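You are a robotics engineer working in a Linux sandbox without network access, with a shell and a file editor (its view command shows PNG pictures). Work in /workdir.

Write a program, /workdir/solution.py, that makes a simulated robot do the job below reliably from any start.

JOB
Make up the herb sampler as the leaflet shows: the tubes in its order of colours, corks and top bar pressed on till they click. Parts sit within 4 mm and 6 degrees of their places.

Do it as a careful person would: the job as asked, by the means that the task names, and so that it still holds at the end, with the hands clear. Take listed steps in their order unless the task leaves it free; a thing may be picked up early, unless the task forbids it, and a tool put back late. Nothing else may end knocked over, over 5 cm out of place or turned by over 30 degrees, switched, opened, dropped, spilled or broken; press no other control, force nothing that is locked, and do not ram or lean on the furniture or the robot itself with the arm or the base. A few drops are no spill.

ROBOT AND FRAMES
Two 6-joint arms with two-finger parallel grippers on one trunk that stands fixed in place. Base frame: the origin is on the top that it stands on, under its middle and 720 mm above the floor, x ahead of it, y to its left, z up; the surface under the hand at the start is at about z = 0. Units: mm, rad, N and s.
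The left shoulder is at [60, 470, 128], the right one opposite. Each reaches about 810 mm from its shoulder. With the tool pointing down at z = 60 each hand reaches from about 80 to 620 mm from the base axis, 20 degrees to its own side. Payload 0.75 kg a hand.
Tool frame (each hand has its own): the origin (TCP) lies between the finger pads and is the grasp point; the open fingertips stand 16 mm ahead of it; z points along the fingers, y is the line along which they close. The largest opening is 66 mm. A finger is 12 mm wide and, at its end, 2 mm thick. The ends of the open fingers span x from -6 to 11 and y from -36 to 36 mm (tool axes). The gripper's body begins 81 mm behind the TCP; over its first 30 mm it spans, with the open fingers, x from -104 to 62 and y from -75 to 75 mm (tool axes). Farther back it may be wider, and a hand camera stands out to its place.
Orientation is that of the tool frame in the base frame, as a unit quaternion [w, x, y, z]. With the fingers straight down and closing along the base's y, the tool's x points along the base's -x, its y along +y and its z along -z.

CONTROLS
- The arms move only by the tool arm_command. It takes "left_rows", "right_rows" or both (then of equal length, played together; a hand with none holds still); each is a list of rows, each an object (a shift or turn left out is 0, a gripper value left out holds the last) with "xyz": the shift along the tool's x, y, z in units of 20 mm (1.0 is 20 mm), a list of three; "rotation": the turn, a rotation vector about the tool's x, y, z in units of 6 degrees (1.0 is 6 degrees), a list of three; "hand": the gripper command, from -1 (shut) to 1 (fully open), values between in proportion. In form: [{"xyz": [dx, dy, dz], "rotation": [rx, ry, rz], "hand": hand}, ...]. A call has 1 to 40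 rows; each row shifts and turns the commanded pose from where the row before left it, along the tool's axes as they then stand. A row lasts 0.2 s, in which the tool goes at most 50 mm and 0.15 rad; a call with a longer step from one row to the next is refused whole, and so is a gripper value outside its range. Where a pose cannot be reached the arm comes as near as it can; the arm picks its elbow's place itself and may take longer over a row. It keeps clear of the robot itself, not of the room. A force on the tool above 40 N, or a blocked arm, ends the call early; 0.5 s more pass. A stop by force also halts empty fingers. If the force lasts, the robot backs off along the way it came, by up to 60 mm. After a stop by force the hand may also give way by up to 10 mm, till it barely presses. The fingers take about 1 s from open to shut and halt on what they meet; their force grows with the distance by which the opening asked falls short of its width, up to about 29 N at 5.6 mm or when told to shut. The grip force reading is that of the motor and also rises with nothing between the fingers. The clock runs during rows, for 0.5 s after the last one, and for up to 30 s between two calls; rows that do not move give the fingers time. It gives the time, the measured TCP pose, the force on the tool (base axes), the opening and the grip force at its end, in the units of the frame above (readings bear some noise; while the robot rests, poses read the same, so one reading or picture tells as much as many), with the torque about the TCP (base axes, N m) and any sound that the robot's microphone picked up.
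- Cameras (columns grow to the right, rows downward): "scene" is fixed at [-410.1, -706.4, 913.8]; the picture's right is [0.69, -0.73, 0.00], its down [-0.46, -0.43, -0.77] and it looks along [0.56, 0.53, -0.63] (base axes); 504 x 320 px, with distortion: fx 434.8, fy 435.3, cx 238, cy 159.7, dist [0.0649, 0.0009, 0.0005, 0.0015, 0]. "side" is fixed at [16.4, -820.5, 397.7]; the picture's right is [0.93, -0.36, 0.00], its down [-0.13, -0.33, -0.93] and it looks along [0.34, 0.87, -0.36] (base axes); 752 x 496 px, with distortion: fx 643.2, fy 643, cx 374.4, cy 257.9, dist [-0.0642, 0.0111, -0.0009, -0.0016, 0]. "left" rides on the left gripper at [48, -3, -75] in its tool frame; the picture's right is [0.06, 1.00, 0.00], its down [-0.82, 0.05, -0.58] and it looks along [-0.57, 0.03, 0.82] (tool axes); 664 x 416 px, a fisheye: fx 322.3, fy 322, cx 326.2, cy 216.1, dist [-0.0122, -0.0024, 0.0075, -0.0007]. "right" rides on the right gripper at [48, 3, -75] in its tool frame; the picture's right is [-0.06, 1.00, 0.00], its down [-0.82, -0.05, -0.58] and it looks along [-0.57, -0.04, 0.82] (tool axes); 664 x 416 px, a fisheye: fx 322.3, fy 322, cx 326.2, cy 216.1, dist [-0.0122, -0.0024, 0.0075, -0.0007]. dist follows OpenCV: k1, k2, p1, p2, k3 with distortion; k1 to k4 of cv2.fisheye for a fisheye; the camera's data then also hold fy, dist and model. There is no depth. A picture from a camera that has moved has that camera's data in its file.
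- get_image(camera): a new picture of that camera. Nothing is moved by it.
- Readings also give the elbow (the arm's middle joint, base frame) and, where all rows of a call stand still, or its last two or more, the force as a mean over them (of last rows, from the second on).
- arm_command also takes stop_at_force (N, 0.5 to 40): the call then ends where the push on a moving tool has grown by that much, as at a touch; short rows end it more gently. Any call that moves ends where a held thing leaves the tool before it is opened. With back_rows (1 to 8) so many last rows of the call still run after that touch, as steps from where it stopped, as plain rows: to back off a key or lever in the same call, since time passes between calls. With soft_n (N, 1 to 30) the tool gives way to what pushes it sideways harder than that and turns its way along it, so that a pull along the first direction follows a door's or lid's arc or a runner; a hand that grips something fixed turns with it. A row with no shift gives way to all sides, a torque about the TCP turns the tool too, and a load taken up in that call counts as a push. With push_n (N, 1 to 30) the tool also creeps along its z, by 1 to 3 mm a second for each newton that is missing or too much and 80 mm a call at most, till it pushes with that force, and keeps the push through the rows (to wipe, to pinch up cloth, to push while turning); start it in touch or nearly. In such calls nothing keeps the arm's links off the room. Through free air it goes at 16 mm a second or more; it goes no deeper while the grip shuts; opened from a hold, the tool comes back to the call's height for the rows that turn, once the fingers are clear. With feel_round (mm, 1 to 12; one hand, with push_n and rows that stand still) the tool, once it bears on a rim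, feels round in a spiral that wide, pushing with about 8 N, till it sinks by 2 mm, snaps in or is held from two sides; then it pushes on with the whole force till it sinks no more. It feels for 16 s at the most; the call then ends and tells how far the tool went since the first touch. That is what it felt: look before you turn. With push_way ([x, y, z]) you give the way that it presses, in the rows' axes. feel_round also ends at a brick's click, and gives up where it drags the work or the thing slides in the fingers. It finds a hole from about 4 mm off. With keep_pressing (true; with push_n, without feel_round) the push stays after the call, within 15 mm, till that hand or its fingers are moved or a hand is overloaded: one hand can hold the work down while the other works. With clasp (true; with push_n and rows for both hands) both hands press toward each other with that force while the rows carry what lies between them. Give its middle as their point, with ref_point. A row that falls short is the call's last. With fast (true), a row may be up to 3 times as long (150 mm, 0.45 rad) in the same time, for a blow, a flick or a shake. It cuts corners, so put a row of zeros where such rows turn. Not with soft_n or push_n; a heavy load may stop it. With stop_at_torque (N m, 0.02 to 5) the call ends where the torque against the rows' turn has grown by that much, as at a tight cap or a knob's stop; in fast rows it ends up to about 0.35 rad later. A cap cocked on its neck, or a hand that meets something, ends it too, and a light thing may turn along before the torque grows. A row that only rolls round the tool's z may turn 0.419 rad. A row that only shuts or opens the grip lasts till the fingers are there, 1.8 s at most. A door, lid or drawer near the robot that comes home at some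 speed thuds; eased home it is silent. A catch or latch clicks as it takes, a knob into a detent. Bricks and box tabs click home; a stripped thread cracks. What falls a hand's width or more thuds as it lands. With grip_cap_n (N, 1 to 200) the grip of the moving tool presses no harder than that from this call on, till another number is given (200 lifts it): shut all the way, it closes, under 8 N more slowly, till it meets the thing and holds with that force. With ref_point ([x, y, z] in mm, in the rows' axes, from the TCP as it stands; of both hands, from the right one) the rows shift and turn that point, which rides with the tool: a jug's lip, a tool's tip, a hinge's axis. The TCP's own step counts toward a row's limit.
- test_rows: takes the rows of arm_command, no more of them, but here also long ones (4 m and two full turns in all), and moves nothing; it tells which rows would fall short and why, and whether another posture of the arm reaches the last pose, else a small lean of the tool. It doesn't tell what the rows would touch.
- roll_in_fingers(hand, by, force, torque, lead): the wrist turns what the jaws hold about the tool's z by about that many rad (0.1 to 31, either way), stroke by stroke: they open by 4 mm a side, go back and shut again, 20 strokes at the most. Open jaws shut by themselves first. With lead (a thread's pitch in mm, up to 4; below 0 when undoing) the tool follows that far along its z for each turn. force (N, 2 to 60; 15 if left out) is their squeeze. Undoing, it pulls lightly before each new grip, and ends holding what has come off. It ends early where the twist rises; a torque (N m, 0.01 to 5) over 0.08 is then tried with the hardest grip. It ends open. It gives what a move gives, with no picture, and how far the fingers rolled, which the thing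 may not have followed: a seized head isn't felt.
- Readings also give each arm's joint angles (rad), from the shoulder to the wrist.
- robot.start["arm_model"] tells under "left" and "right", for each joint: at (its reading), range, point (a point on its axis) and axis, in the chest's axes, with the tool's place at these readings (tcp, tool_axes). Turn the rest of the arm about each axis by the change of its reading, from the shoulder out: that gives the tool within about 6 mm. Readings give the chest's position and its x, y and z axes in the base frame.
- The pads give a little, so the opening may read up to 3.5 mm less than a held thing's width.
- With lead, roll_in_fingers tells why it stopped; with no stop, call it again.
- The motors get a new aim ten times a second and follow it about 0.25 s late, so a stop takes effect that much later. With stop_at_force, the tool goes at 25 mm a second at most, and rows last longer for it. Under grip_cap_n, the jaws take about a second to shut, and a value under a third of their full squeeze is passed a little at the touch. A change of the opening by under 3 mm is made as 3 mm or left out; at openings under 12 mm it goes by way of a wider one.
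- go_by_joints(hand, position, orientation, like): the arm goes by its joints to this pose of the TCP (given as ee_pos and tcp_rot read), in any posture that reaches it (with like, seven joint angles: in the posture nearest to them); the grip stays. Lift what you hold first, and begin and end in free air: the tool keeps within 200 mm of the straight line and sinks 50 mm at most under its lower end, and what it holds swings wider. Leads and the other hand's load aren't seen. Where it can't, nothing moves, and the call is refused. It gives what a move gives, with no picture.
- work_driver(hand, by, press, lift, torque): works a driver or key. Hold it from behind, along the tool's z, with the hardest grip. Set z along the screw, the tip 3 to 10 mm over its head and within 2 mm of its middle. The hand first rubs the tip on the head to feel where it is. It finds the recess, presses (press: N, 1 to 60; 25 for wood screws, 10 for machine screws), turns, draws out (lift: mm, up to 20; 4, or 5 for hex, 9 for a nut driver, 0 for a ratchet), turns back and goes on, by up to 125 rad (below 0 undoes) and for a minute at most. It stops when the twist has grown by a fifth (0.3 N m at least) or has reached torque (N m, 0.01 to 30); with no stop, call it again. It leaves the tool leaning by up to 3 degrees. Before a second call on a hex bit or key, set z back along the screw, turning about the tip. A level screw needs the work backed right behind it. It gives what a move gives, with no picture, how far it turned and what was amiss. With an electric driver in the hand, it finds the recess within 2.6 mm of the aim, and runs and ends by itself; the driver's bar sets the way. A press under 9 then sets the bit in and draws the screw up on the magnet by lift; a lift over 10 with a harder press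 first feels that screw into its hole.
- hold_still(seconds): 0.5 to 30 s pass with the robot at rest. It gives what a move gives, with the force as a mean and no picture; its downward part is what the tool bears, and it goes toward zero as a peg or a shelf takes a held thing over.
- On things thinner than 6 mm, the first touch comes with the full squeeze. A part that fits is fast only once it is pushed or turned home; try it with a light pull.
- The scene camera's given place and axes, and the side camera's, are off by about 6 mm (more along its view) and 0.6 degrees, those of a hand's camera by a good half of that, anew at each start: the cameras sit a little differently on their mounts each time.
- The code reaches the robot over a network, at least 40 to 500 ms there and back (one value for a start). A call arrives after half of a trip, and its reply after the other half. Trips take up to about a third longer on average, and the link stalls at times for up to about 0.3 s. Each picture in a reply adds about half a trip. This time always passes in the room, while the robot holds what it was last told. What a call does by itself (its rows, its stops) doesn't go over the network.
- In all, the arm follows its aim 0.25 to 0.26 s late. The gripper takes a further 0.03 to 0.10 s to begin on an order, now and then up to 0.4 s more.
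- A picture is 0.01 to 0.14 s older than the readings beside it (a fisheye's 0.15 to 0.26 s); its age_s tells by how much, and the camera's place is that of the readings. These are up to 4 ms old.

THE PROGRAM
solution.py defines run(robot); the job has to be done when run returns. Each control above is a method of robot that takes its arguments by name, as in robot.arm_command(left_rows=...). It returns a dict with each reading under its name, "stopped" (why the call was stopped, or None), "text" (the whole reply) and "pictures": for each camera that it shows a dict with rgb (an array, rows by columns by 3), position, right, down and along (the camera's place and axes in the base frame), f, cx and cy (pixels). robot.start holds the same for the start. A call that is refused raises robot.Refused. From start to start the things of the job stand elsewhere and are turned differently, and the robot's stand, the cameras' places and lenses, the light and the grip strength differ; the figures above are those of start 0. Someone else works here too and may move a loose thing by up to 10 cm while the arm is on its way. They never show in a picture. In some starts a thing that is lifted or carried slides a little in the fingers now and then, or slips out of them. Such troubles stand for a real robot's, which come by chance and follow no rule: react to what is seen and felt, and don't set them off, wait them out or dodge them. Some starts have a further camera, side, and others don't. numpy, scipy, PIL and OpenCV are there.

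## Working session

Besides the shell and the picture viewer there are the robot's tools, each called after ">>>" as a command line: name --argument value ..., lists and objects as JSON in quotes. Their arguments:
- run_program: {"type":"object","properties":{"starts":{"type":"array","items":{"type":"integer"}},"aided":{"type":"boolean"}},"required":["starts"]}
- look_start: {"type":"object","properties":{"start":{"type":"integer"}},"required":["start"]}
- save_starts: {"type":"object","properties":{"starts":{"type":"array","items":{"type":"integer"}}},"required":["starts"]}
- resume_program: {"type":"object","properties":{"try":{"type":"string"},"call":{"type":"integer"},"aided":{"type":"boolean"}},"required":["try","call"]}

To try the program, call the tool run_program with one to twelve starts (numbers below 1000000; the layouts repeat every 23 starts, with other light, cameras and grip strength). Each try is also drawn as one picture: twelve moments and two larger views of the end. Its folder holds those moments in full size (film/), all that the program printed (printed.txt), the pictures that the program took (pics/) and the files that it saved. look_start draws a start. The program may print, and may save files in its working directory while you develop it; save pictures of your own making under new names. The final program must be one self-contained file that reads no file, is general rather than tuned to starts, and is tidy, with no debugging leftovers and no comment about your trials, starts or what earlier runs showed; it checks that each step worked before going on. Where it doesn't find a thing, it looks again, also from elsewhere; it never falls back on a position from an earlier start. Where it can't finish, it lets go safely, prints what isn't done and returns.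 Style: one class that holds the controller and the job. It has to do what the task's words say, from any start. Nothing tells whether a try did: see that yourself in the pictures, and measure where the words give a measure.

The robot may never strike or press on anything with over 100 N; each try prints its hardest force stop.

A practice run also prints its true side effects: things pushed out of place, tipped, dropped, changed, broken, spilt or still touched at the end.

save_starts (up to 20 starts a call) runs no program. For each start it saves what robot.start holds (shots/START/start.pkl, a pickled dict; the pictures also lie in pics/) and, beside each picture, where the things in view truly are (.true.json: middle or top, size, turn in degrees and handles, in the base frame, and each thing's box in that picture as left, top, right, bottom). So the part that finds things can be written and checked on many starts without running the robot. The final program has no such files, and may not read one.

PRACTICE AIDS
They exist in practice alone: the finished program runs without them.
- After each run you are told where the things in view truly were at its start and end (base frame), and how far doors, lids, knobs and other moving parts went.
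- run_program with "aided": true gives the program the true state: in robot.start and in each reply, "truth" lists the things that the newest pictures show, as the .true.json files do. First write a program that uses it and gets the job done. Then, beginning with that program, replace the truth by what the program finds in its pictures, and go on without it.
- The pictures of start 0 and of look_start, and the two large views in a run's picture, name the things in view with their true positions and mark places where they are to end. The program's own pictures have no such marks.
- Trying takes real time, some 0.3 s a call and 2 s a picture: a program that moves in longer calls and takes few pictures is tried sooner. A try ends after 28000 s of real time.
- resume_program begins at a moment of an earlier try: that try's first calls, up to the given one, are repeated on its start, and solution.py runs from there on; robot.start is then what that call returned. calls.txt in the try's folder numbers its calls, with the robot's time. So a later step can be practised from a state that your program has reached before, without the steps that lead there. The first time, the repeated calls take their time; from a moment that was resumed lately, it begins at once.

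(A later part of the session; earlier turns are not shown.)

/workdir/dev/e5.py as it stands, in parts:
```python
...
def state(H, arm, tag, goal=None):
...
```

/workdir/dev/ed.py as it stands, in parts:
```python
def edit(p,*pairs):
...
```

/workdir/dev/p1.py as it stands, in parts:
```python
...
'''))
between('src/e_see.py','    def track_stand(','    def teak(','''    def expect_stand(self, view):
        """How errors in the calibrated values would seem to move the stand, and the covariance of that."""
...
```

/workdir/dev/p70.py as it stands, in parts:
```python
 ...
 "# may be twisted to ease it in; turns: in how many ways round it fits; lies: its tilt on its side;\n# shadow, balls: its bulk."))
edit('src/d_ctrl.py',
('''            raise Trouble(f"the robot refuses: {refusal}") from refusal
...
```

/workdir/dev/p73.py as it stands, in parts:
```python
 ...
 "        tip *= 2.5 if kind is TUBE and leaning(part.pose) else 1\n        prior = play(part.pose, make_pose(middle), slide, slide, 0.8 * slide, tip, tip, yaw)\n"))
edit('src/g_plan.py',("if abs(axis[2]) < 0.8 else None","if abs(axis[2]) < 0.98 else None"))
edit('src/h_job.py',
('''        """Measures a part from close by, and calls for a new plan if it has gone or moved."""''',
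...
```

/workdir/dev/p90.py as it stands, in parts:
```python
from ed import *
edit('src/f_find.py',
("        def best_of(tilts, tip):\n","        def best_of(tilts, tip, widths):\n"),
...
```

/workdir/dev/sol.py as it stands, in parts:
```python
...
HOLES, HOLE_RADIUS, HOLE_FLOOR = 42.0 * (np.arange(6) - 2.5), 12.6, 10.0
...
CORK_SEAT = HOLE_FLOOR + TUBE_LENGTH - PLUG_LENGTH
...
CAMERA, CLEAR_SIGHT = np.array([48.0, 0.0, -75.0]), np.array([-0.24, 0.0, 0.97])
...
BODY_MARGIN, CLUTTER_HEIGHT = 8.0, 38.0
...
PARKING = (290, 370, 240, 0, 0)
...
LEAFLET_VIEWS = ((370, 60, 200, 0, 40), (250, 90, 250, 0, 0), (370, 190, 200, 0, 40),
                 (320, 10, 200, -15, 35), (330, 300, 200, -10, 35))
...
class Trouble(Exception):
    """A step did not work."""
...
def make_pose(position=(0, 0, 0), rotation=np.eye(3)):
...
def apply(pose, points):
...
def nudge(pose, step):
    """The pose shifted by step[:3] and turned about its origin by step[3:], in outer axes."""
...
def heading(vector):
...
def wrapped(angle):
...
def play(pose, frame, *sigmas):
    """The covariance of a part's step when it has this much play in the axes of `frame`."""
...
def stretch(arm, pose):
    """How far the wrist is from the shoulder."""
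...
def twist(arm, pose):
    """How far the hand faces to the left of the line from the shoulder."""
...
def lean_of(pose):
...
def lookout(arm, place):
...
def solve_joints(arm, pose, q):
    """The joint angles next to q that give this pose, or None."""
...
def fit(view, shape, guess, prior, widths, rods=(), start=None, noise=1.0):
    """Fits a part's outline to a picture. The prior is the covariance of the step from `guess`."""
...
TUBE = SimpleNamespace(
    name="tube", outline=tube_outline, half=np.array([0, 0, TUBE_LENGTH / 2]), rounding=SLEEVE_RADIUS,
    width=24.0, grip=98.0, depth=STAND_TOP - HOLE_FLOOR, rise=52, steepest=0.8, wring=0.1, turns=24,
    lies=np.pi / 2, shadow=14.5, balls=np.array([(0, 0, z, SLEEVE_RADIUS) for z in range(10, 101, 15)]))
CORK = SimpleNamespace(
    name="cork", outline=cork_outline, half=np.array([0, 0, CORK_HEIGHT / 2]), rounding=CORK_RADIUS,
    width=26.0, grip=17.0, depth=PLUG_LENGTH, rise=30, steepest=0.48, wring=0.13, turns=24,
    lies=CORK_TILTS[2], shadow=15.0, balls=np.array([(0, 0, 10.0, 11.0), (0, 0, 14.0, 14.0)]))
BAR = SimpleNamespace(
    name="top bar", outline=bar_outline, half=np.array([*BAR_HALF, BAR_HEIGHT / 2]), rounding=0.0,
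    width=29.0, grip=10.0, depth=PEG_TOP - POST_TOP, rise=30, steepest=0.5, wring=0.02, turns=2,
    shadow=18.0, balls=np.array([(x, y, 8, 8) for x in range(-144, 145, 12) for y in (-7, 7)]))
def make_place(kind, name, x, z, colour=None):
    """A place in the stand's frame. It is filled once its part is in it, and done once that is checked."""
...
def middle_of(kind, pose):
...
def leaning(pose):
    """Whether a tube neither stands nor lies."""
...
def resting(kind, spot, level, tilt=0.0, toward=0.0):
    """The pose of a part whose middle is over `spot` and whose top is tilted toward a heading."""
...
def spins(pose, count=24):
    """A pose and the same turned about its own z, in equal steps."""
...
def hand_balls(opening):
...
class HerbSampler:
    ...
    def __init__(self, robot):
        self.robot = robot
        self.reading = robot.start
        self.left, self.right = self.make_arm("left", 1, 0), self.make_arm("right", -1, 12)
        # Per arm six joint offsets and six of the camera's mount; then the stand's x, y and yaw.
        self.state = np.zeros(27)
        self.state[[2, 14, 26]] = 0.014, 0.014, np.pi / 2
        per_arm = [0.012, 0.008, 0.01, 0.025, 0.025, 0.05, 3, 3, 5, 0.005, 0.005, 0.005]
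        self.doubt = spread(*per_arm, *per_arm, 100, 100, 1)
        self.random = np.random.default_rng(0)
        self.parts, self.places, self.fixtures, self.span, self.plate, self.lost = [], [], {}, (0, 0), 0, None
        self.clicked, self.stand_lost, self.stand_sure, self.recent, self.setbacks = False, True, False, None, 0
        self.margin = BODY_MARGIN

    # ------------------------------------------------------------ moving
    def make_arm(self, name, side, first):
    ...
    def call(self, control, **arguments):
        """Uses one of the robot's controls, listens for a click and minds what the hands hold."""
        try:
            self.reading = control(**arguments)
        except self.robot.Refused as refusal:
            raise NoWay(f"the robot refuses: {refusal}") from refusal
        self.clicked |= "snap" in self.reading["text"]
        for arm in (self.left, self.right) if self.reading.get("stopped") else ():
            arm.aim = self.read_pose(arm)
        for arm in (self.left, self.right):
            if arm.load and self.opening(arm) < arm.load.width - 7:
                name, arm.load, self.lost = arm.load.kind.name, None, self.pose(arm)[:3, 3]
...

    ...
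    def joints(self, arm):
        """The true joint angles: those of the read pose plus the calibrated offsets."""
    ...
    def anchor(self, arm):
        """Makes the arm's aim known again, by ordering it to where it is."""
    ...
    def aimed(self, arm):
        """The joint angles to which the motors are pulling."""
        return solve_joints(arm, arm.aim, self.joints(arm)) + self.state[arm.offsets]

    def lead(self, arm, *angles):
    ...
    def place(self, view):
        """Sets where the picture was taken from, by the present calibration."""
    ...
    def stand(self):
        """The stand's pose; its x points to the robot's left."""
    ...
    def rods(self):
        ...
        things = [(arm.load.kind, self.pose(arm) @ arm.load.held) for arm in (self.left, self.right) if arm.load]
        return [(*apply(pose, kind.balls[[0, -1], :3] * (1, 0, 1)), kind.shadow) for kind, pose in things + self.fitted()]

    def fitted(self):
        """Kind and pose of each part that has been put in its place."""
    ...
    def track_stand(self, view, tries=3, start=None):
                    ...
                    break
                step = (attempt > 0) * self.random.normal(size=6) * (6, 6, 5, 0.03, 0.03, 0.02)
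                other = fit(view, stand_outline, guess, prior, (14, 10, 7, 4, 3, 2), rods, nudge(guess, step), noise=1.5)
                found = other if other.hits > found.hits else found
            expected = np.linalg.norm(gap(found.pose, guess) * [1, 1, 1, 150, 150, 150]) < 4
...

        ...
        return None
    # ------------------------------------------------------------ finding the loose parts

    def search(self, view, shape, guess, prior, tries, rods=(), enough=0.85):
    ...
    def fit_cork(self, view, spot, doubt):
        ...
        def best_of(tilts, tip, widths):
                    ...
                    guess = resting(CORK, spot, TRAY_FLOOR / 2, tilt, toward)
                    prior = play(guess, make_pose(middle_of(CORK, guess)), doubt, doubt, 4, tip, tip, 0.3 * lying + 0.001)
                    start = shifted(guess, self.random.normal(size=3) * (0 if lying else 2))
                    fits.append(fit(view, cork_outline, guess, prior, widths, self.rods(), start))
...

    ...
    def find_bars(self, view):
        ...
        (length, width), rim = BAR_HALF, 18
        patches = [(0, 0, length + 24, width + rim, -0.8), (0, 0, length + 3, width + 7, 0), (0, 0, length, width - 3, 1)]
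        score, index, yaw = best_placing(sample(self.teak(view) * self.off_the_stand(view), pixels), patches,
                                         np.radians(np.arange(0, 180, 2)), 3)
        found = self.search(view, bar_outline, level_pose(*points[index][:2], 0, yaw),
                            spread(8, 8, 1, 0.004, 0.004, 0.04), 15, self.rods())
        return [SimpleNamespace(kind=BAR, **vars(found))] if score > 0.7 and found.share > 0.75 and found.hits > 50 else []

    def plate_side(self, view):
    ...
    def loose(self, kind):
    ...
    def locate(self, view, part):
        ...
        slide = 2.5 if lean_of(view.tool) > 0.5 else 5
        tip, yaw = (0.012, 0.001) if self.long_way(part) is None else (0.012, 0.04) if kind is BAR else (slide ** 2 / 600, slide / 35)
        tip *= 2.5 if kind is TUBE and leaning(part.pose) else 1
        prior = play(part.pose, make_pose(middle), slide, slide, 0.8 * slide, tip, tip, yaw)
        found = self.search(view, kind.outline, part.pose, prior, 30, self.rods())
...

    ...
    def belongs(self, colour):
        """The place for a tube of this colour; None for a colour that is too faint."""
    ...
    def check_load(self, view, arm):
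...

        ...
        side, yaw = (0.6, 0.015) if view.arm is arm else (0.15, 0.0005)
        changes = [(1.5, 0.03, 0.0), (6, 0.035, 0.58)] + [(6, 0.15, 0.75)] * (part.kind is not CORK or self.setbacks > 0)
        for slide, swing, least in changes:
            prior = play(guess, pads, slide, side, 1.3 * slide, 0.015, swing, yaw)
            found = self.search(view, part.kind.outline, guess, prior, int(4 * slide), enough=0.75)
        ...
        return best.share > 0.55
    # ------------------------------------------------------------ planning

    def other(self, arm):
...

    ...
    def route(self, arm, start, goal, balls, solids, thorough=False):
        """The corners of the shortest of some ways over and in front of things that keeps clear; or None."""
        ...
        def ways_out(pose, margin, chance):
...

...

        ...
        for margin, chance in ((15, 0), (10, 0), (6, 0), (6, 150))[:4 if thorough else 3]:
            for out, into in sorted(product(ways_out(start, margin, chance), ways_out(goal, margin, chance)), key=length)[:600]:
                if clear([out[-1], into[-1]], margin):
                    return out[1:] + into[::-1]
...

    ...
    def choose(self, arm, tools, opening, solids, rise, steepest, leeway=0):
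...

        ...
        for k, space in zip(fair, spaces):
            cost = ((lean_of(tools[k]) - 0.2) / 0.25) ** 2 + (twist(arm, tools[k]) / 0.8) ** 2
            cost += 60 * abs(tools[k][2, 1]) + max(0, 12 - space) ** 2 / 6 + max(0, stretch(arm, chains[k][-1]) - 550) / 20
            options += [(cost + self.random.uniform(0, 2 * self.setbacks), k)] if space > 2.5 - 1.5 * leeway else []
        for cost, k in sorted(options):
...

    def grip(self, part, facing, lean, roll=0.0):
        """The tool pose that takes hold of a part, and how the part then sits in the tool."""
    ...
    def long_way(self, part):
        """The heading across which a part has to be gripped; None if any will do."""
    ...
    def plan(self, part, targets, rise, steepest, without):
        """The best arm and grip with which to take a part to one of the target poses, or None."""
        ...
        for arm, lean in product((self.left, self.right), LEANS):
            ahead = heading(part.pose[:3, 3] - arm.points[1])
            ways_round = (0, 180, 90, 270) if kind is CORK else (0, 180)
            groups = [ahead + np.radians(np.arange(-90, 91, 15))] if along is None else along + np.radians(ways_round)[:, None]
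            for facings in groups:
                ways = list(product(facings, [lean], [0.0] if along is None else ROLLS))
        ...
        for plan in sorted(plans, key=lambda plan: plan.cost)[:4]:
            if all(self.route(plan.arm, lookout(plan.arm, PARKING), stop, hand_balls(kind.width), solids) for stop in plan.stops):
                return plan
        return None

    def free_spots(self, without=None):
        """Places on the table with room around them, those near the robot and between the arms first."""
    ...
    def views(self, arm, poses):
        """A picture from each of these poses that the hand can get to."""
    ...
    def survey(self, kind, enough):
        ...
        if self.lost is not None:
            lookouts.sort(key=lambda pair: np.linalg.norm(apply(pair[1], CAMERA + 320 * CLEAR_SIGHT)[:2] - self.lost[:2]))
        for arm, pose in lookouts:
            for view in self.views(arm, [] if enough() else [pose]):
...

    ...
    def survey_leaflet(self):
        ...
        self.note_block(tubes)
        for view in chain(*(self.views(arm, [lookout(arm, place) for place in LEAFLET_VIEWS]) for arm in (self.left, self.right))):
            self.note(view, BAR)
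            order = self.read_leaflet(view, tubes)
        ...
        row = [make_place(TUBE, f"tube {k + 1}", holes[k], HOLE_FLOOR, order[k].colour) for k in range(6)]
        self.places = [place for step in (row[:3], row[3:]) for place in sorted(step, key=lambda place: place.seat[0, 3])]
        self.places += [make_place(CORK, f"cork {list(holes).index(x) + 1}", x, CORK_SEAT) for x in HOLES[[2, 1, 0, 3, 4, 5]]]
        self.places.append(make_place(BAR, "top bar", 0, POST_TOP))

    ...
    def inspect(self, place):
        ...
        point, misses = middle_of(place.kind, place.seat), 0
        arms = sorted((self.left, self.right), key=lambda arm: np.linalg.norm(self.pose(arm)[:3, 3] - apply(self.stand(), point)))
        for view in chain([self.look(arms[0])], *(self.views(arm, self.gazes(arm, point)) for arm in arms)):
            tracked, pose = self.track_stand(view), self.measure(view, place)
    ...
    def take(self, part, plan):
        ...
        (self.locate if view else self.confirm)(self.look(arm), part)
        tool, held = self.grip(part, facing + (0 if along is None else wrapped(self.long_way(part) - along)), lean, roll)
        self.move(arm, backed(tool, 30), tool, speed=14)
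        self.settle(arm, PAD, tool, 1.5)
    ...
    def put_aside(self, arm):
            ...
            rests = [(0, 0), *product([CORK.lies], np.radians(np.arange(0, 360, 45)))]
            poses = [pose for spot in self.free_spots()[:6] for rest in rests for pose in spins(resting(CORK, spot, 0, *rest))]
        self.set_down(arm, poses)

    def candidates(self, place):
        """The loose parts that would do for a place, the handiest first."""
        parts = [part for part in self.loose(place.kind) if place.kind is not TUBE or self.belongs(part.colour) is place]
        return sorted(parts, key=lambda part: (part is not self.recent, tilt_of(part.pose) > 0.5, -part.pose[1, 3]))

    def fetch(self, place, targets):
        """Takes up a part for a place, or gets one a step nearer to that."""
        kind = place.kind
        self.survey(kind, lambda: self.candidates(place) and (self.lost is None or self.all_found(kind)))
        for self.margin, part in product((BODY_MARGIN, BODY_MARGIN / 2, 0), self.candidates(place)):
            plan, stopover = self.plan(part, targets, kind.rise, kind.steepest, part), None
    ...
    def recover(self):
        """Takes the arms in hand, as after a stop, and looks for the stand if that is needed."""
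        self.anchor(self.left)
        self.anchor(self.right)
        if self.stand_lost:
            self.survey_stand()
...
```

```bash
cd /workdir/dev; cp -r src src_pre_tidy; cat > p91.py <<'EOF'
from ed import *
edit('src/d_ctrl.py',
('''        return solve_joints(arm, arm.aim, self.joints(arm)) + self.state[arm.offsets]
''','''        q = solve_joints(arm, arm.aim, self.joints(arm))
        if q is None:
            raise Trouble(f"the {arm.name} arm is overstretched")
        return q + self.state[arm.offsets]
'''),
('''        self.parts, self.places, self.fixtures, self.span, self.plate, self.lost = [], [], {}, (0, 0), 0, None
        self.clicked, self.stand_lost, self.stand_sure, self.recent, self.setbacks = False, True, False, None, 0
        self.margin = BODY_MARGIN
''','''        # The loose parts that are known, the places to fill, and other things to keep clear of.
        self.parts, self.places, self.fixtures = [], [], {}
        # The stretch of y in which parts were seen, and the votes for the side of the label plate.
        self.span, self.plate = (0, 0), 0
        # The part last reached for, and the point where one went missing.
        self.recent, self.lost = None, None
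        # Whether the stand has to be looked for, and whether it has been found during this step.
        self.stand_lost, self.stand_sure = True, False
        self.clicked, self.setbacks, self.margin = False, 0, BODY_MARGIN
'''))
edit('src/e_see.py',
('''        return [(*apply(pose, kind.balls[[0, -1], :3] * (1, 0, 1)), kind.shadow) for kind, pose in things + self.fitted()]
''','''        things += self.fitted()
        return [(*apply(pose, kind.balls[[0, -1], :3] * (1, 0, 1)), kind.shadow) for kind, pose in things]
'''),
('''                step = (attempt > 0) * self.random.normal(size=6) * (6, 6, 5, 0.03, 0.03, 0.02)
                other = fit(view, stand_outline, guess, prior, (14, 10, 7, 4, 3, 2), rods, nudge(guess, step), noise=1.5)
''','''                near = nudge(guess, (attempt > 0) * self.random.normal(size=6) * (6, 6, 5, 0.03, 0.03, 0.02))
                other = fit(view, stand_outline, guess, prior, (14, 10, 7, 4, 3, 2), rods, near, noise=1.5)
'''))
edit('src/f_find.py',
('''    # ------------------------------------------------------------ finding''','''
    # ------------------------------------------------------------ finding'''),
('''                    prior = play(guess, make_pose(middle_of(CORK, guess)), doubt, doubt, 4, tip, tip, 0.3 * lying + 0.001)
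''','''                    middle = make_pose(middle_of(CORK, guess))
                    prior = play(guess, middle, doubt, doubt, 4, tip, tip, 0.3 * lying + 0.001)
'''),
('''        patches = [(0, 0, length + 24, width + rim, -0.8), (0, 0, length + 3, width + 7, 0), (0, 0, length, width - 3, 1)]
''','''        patches = [(0, 0, length + 24, width + rim, -0.8), (0, 0, length + 3, width + 7, 0),
                   (0, 0, length, width - 3, 1)]
'''),
('''        return [SimpleNamespace(kind=BAR, **vars(found))] if score > 0.7 and found.share > 0.75 and found.hits > 50 else []
''','''        sure = score > 0.7 and found.share > 0.75 and found.hits > 50
        return [SimpleNamespace(kind=BAR, **vars(found))] if sure else []
'''),
('''        tip, yaw = (0.012, 0.001) if self.long_way(part) is None else (0.012, 0.04) if kind is BAR else (slide ** 2 / 600, slide / 35)
        tip *= 2.5 if kind is TUBE and leaning(part.pose) else 1
''','''        if self.long_way(part) is None:
            tip, yaw = 0.012, 0.001
        elif kind is BAR:
            tip, yaw = 0.012, 0.04
        else:
            tip, yaw = slide ** 2 / 600, slide / 35
        tip *= 2.5 if kind is TUBE and leaning(part.pose) else 1
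'''),
('''        changes = [(1.5, 0.03, 0.0), (6, 0.035, 0.58)] + [(6, 0.15, 0.75)] * (part.kind is not CORK or self.setbacks > 0)
''','''        changes = [(1.5, 0.03, 0.0), (6, 0.035, 0.58)]
        changes += [(6, 0.15, 0.75)] if part.kind is not CORK or self.setbacks else []
'''))
edit('src/g_plan.py',
('''    # ------------------------------------------------------------ planning''','''
    # ------------------------------------------------------------ planning'''),
('''            for out, into in sorted(product(ways_out(start, margin, chance), ways_out(goal, margin, chance)), key=length)[:600]:
''','''            pairs = product(ways_out(start, margin, chance), ways_out(goal, margin, chance))
            for out, into in sorted(pairs, key=length)[:600]:
'''),
('''            cost = ((lean_of(tools[k]) - 0.2) / 0.25) ** 2 + (twist(arm, tools[k]) / 0.8) ** 2
            cost += 60 * abs(tools[k][2, 1]) + max(0, 12 - space) ** 2 / 6 + max(0, stretch(arm, chains[k][-1]) - 550) / 20
''','''            tool, risen = chains[k][0], chains[k][-1]
            cost = ((lean_of(tool) - 0.2) / 0.25) ** 2 + (twist(arm, tool) / 0.8) ** 2 + 60 * abs(tool[2, 1])
            cost += max(0, 12 - space) ** 2 / 6 + max(0, stretch(arm, risen) - 550) / 20
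'''),
('''            ahead = heading(part.pose[:3, 3] - arm.points[1])
            ways_round = (0, 180, 90, 270) if kind is CORK else (0, 180)
            groups = [ahead + np.radians(np.arange(-90, 91, 15))] if along is None else along + np.radians(ways_round)[:, None]
''','''            if along is None:
                groups = [heading(part.pose[:3, 3] - arm.points[1]) + np.radians(np.arange(-90, 91, 15))]
            else:
                groups = along + np.radians((0, 180, 90, 270) if kind is CORK else (0, 180))[:, None]
'''),
('''            if all(self.route(plan.arm, lookout(plan.arm, PARKING), stop, hand_balls(kind.width), solids) for stop in plan.stops):
''','''            parked, balls = lookout(plan.arm, PARKING), hand_balls(kind.width)
            if all(self.route(plan.arm, parked, stop, balls, solids) for stop in plan.stops):
'''))
edit('src/h_job.py',
('''            lookouts.sort(key=lambda pair: np.linalg.norm(apply(pair[1], CAMERA + 320 * CLEAR_SIGHT)[:2] - self.lost[:2]))
''','''            sighted = CAMERA + 320 * CLEAR_SIGHT
            lookouts.sort(key=lambda pair: np.linalg.norm(apply(pair[1], sighted)[:2] - self.lost[:2]))
'''),
('''        for view in chain(*(self.views(arm, [lookout(arm, place) for place in LEAFLET_VIEWS]) for arm in (self.left, self.right))):
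''','''        for view in chain(*(self.views(arm, [lookout(arm, place) for place in LEAFLET_VIEWS]) for arm in self.arms)):
'''),
('''        self.places = [place for step in (row[:3], row[3:]) for place in sorted(step, key=lambda place: place.seat[0, 3])]
        self.places += [make_place(CORK, f"cork {list(holes).index(x) + 1}", x, CORK_SEAT) for x in HOLES[[2, 1, 0, 3, 4, 5]]]
''','''        for step in (row[:3], row[3:]):
            self.places += sorted(step, key=lambda place: place.seat[0, 3])
        for x in HOLES[[2, 1, 0, 3, 4, 5]]:
            self.places.append(make_place(CORK, f"cork {list(holes).index(x) + 1}", x, CORK_SEAT))
'''),
('''        arms = sorted((self.left, self.right), key=lambda arm: np.linalg.norm(self.pose(arm)[:3, 3] - apply(self.stand(), point)))
''','''        arms = sorted(self.arms, key=lambda arm: np.linalg.norm(self.pose(arm)[:3, 3] - apply(self.stand(), point)))
'''),
('''        tool, held = self.grip(part, facing + (0 if along is None else wrapped(self.long_way(part) - along)), lean, roll)
''','''        facing += 0 if along is None else wrapped(self.long_way(part) - along)
        tool, held = self.grip(part, facing, lean, roll)
'''),
('''            poses = [pose for spot in self.free_spots()[:6] for rest in rests for pose in spins(resting(CORK, spot, 0, *rest))]
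''','''            poses = [pose for spot, rest in product(self.free_spots()[:6], rests)
                     for pose in spins(resting(CORK, spot, 0, *rest))]
'''),
('''        parts = [part for part in self.loose(place.kind) if place.kind is not TUBE or self.belongs(part.colour) is place]
''','''        kind = place.kind
        parts = [part for part in self.loose(kind) if kind is not TUBE or self.belongs(part.colour) is place]
'''),
('''        self.anchor(self.left)
        self.anchor(self.right)
''','''        for arm in self.arms:
            self.anchor(arm)
'''))
import re
for f in ('d_ctrl','e_see','f_find','g_plan','h_job'):
    s=open(f'src/{f}.py').read()
    s=s.replace('(self.left, self.right)','self.arms').replace('sortedself.arms','sorted(self.arms)')
    open(f'src/{f}.py','w').write(s)
edit('src/d_ctrl.py',('''self.make_arm("right", -1, 12)
''','''self.make_arm("right", -1, 12)
        self.arms = self.left, self.right
'''))
EOF
python3 p91.py; printf '\n\ndef run(robot):\n    HerbSampler(robot).run()\n' > src/z_end.py; ./build.sh none.py; awk 'length>120{print FILENAME":"FNR": "length}' src/*.py; grep -n "self.arms" sol.py | cut -c1-150; grep -n -B2 -A1 '# -------' sol.py | grep -v '^--' | cut -c1-90 | head -70; tail -8 sol.py
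```

```text
588:        self.arms = self.left, self.right
629:        for arm in self.arms if self.reading.get("stopped") else ():
631:        for arm in self.arms:
887:        things = [(arm.load.kind, self.pose(arm) @ arm.load.held) for arm in self.arms if arm.load]
1328:        for arm, lean in product(self.arms, LEANS):
1411:        for arm in sorted(self.arms, key=lambda arm: bool(arm.load)):
1448:        for arm in self.arms:
1461:        for view in chain(*(self.views(arm, [lookout(arm, place) for place in LEAFLET_VIEWS]) for arm in self.arms)):
1494:        arms = sorted(self.arms, key=lambda arm: np.linalg.norm(self.pose(arm)[:3, 3] - apply(self.stand(), point)))
1715:        for arm in self.arms:
1769:        for arm in self.arms:
1788:        for arm in self.arms:
92-
93-
94:# ---------------------------------------------------------------- poses
95-
179-
180-
181:# ---------------------------------------------------------------- arm kinematics
182-
275-
276-
277:# ---------------------------------------------------------------- pictures
278-
330-
331-
332:# ---------------------------------------------------------------- outlines
333-# An outline is an array of rows (point, tangent) in the frame of its part, as seen fr
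502-
503-
504:# ---------------------------------------------------------------- the loose parts
505-# width: what the gripper reads on it; grip: the height at which it is held; depth: ho
603-        self.clicked, self.setbacks, self.margin = False, 0, BODY_MARGIN
604-
605:    # ------------------------------------------------------------ moving
606-
778-        self.lead(arm, *np.linspace(free + force * give, free, 4))
779-
780:    # ------------------------------------------------------------ seeing
781-
957-        return None
958-
959:    # ------------------------------------------------------------ finding the loose p
960-
1222-        return best.share > 0.55
1223-
1224:    # ------------------------------------------------------------ planning
1225-
1386-        return min(options, key=lambda option: option[0], default=(0, None, None))[1:
1387-
1388:    # ------------------------------------------------------------ looking round
1389-
1501-        raise Trouble(f"the place of {place.name} is not to be seen")
1502-
1503:    # ------------------------------------------------------------ handling
1504-
1735-        self.move(arm, backed(tool, 10), speed=8, free=False)
1736-
1737:    # ------------------------------------------------------------ the job
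1738-
        try:
            self.persist(self.clear_away)
        except Trouble as trouble:
            print(f"The hands are not clear, because {trouble}.")


def run(robot):
    HerbSampler(robot).run()
```

```bash
cd /workdir/dev; cp -r src src_030; python3 unused.py | grep -v ' self$'
```

```text
unused __init__
attrs set()
```

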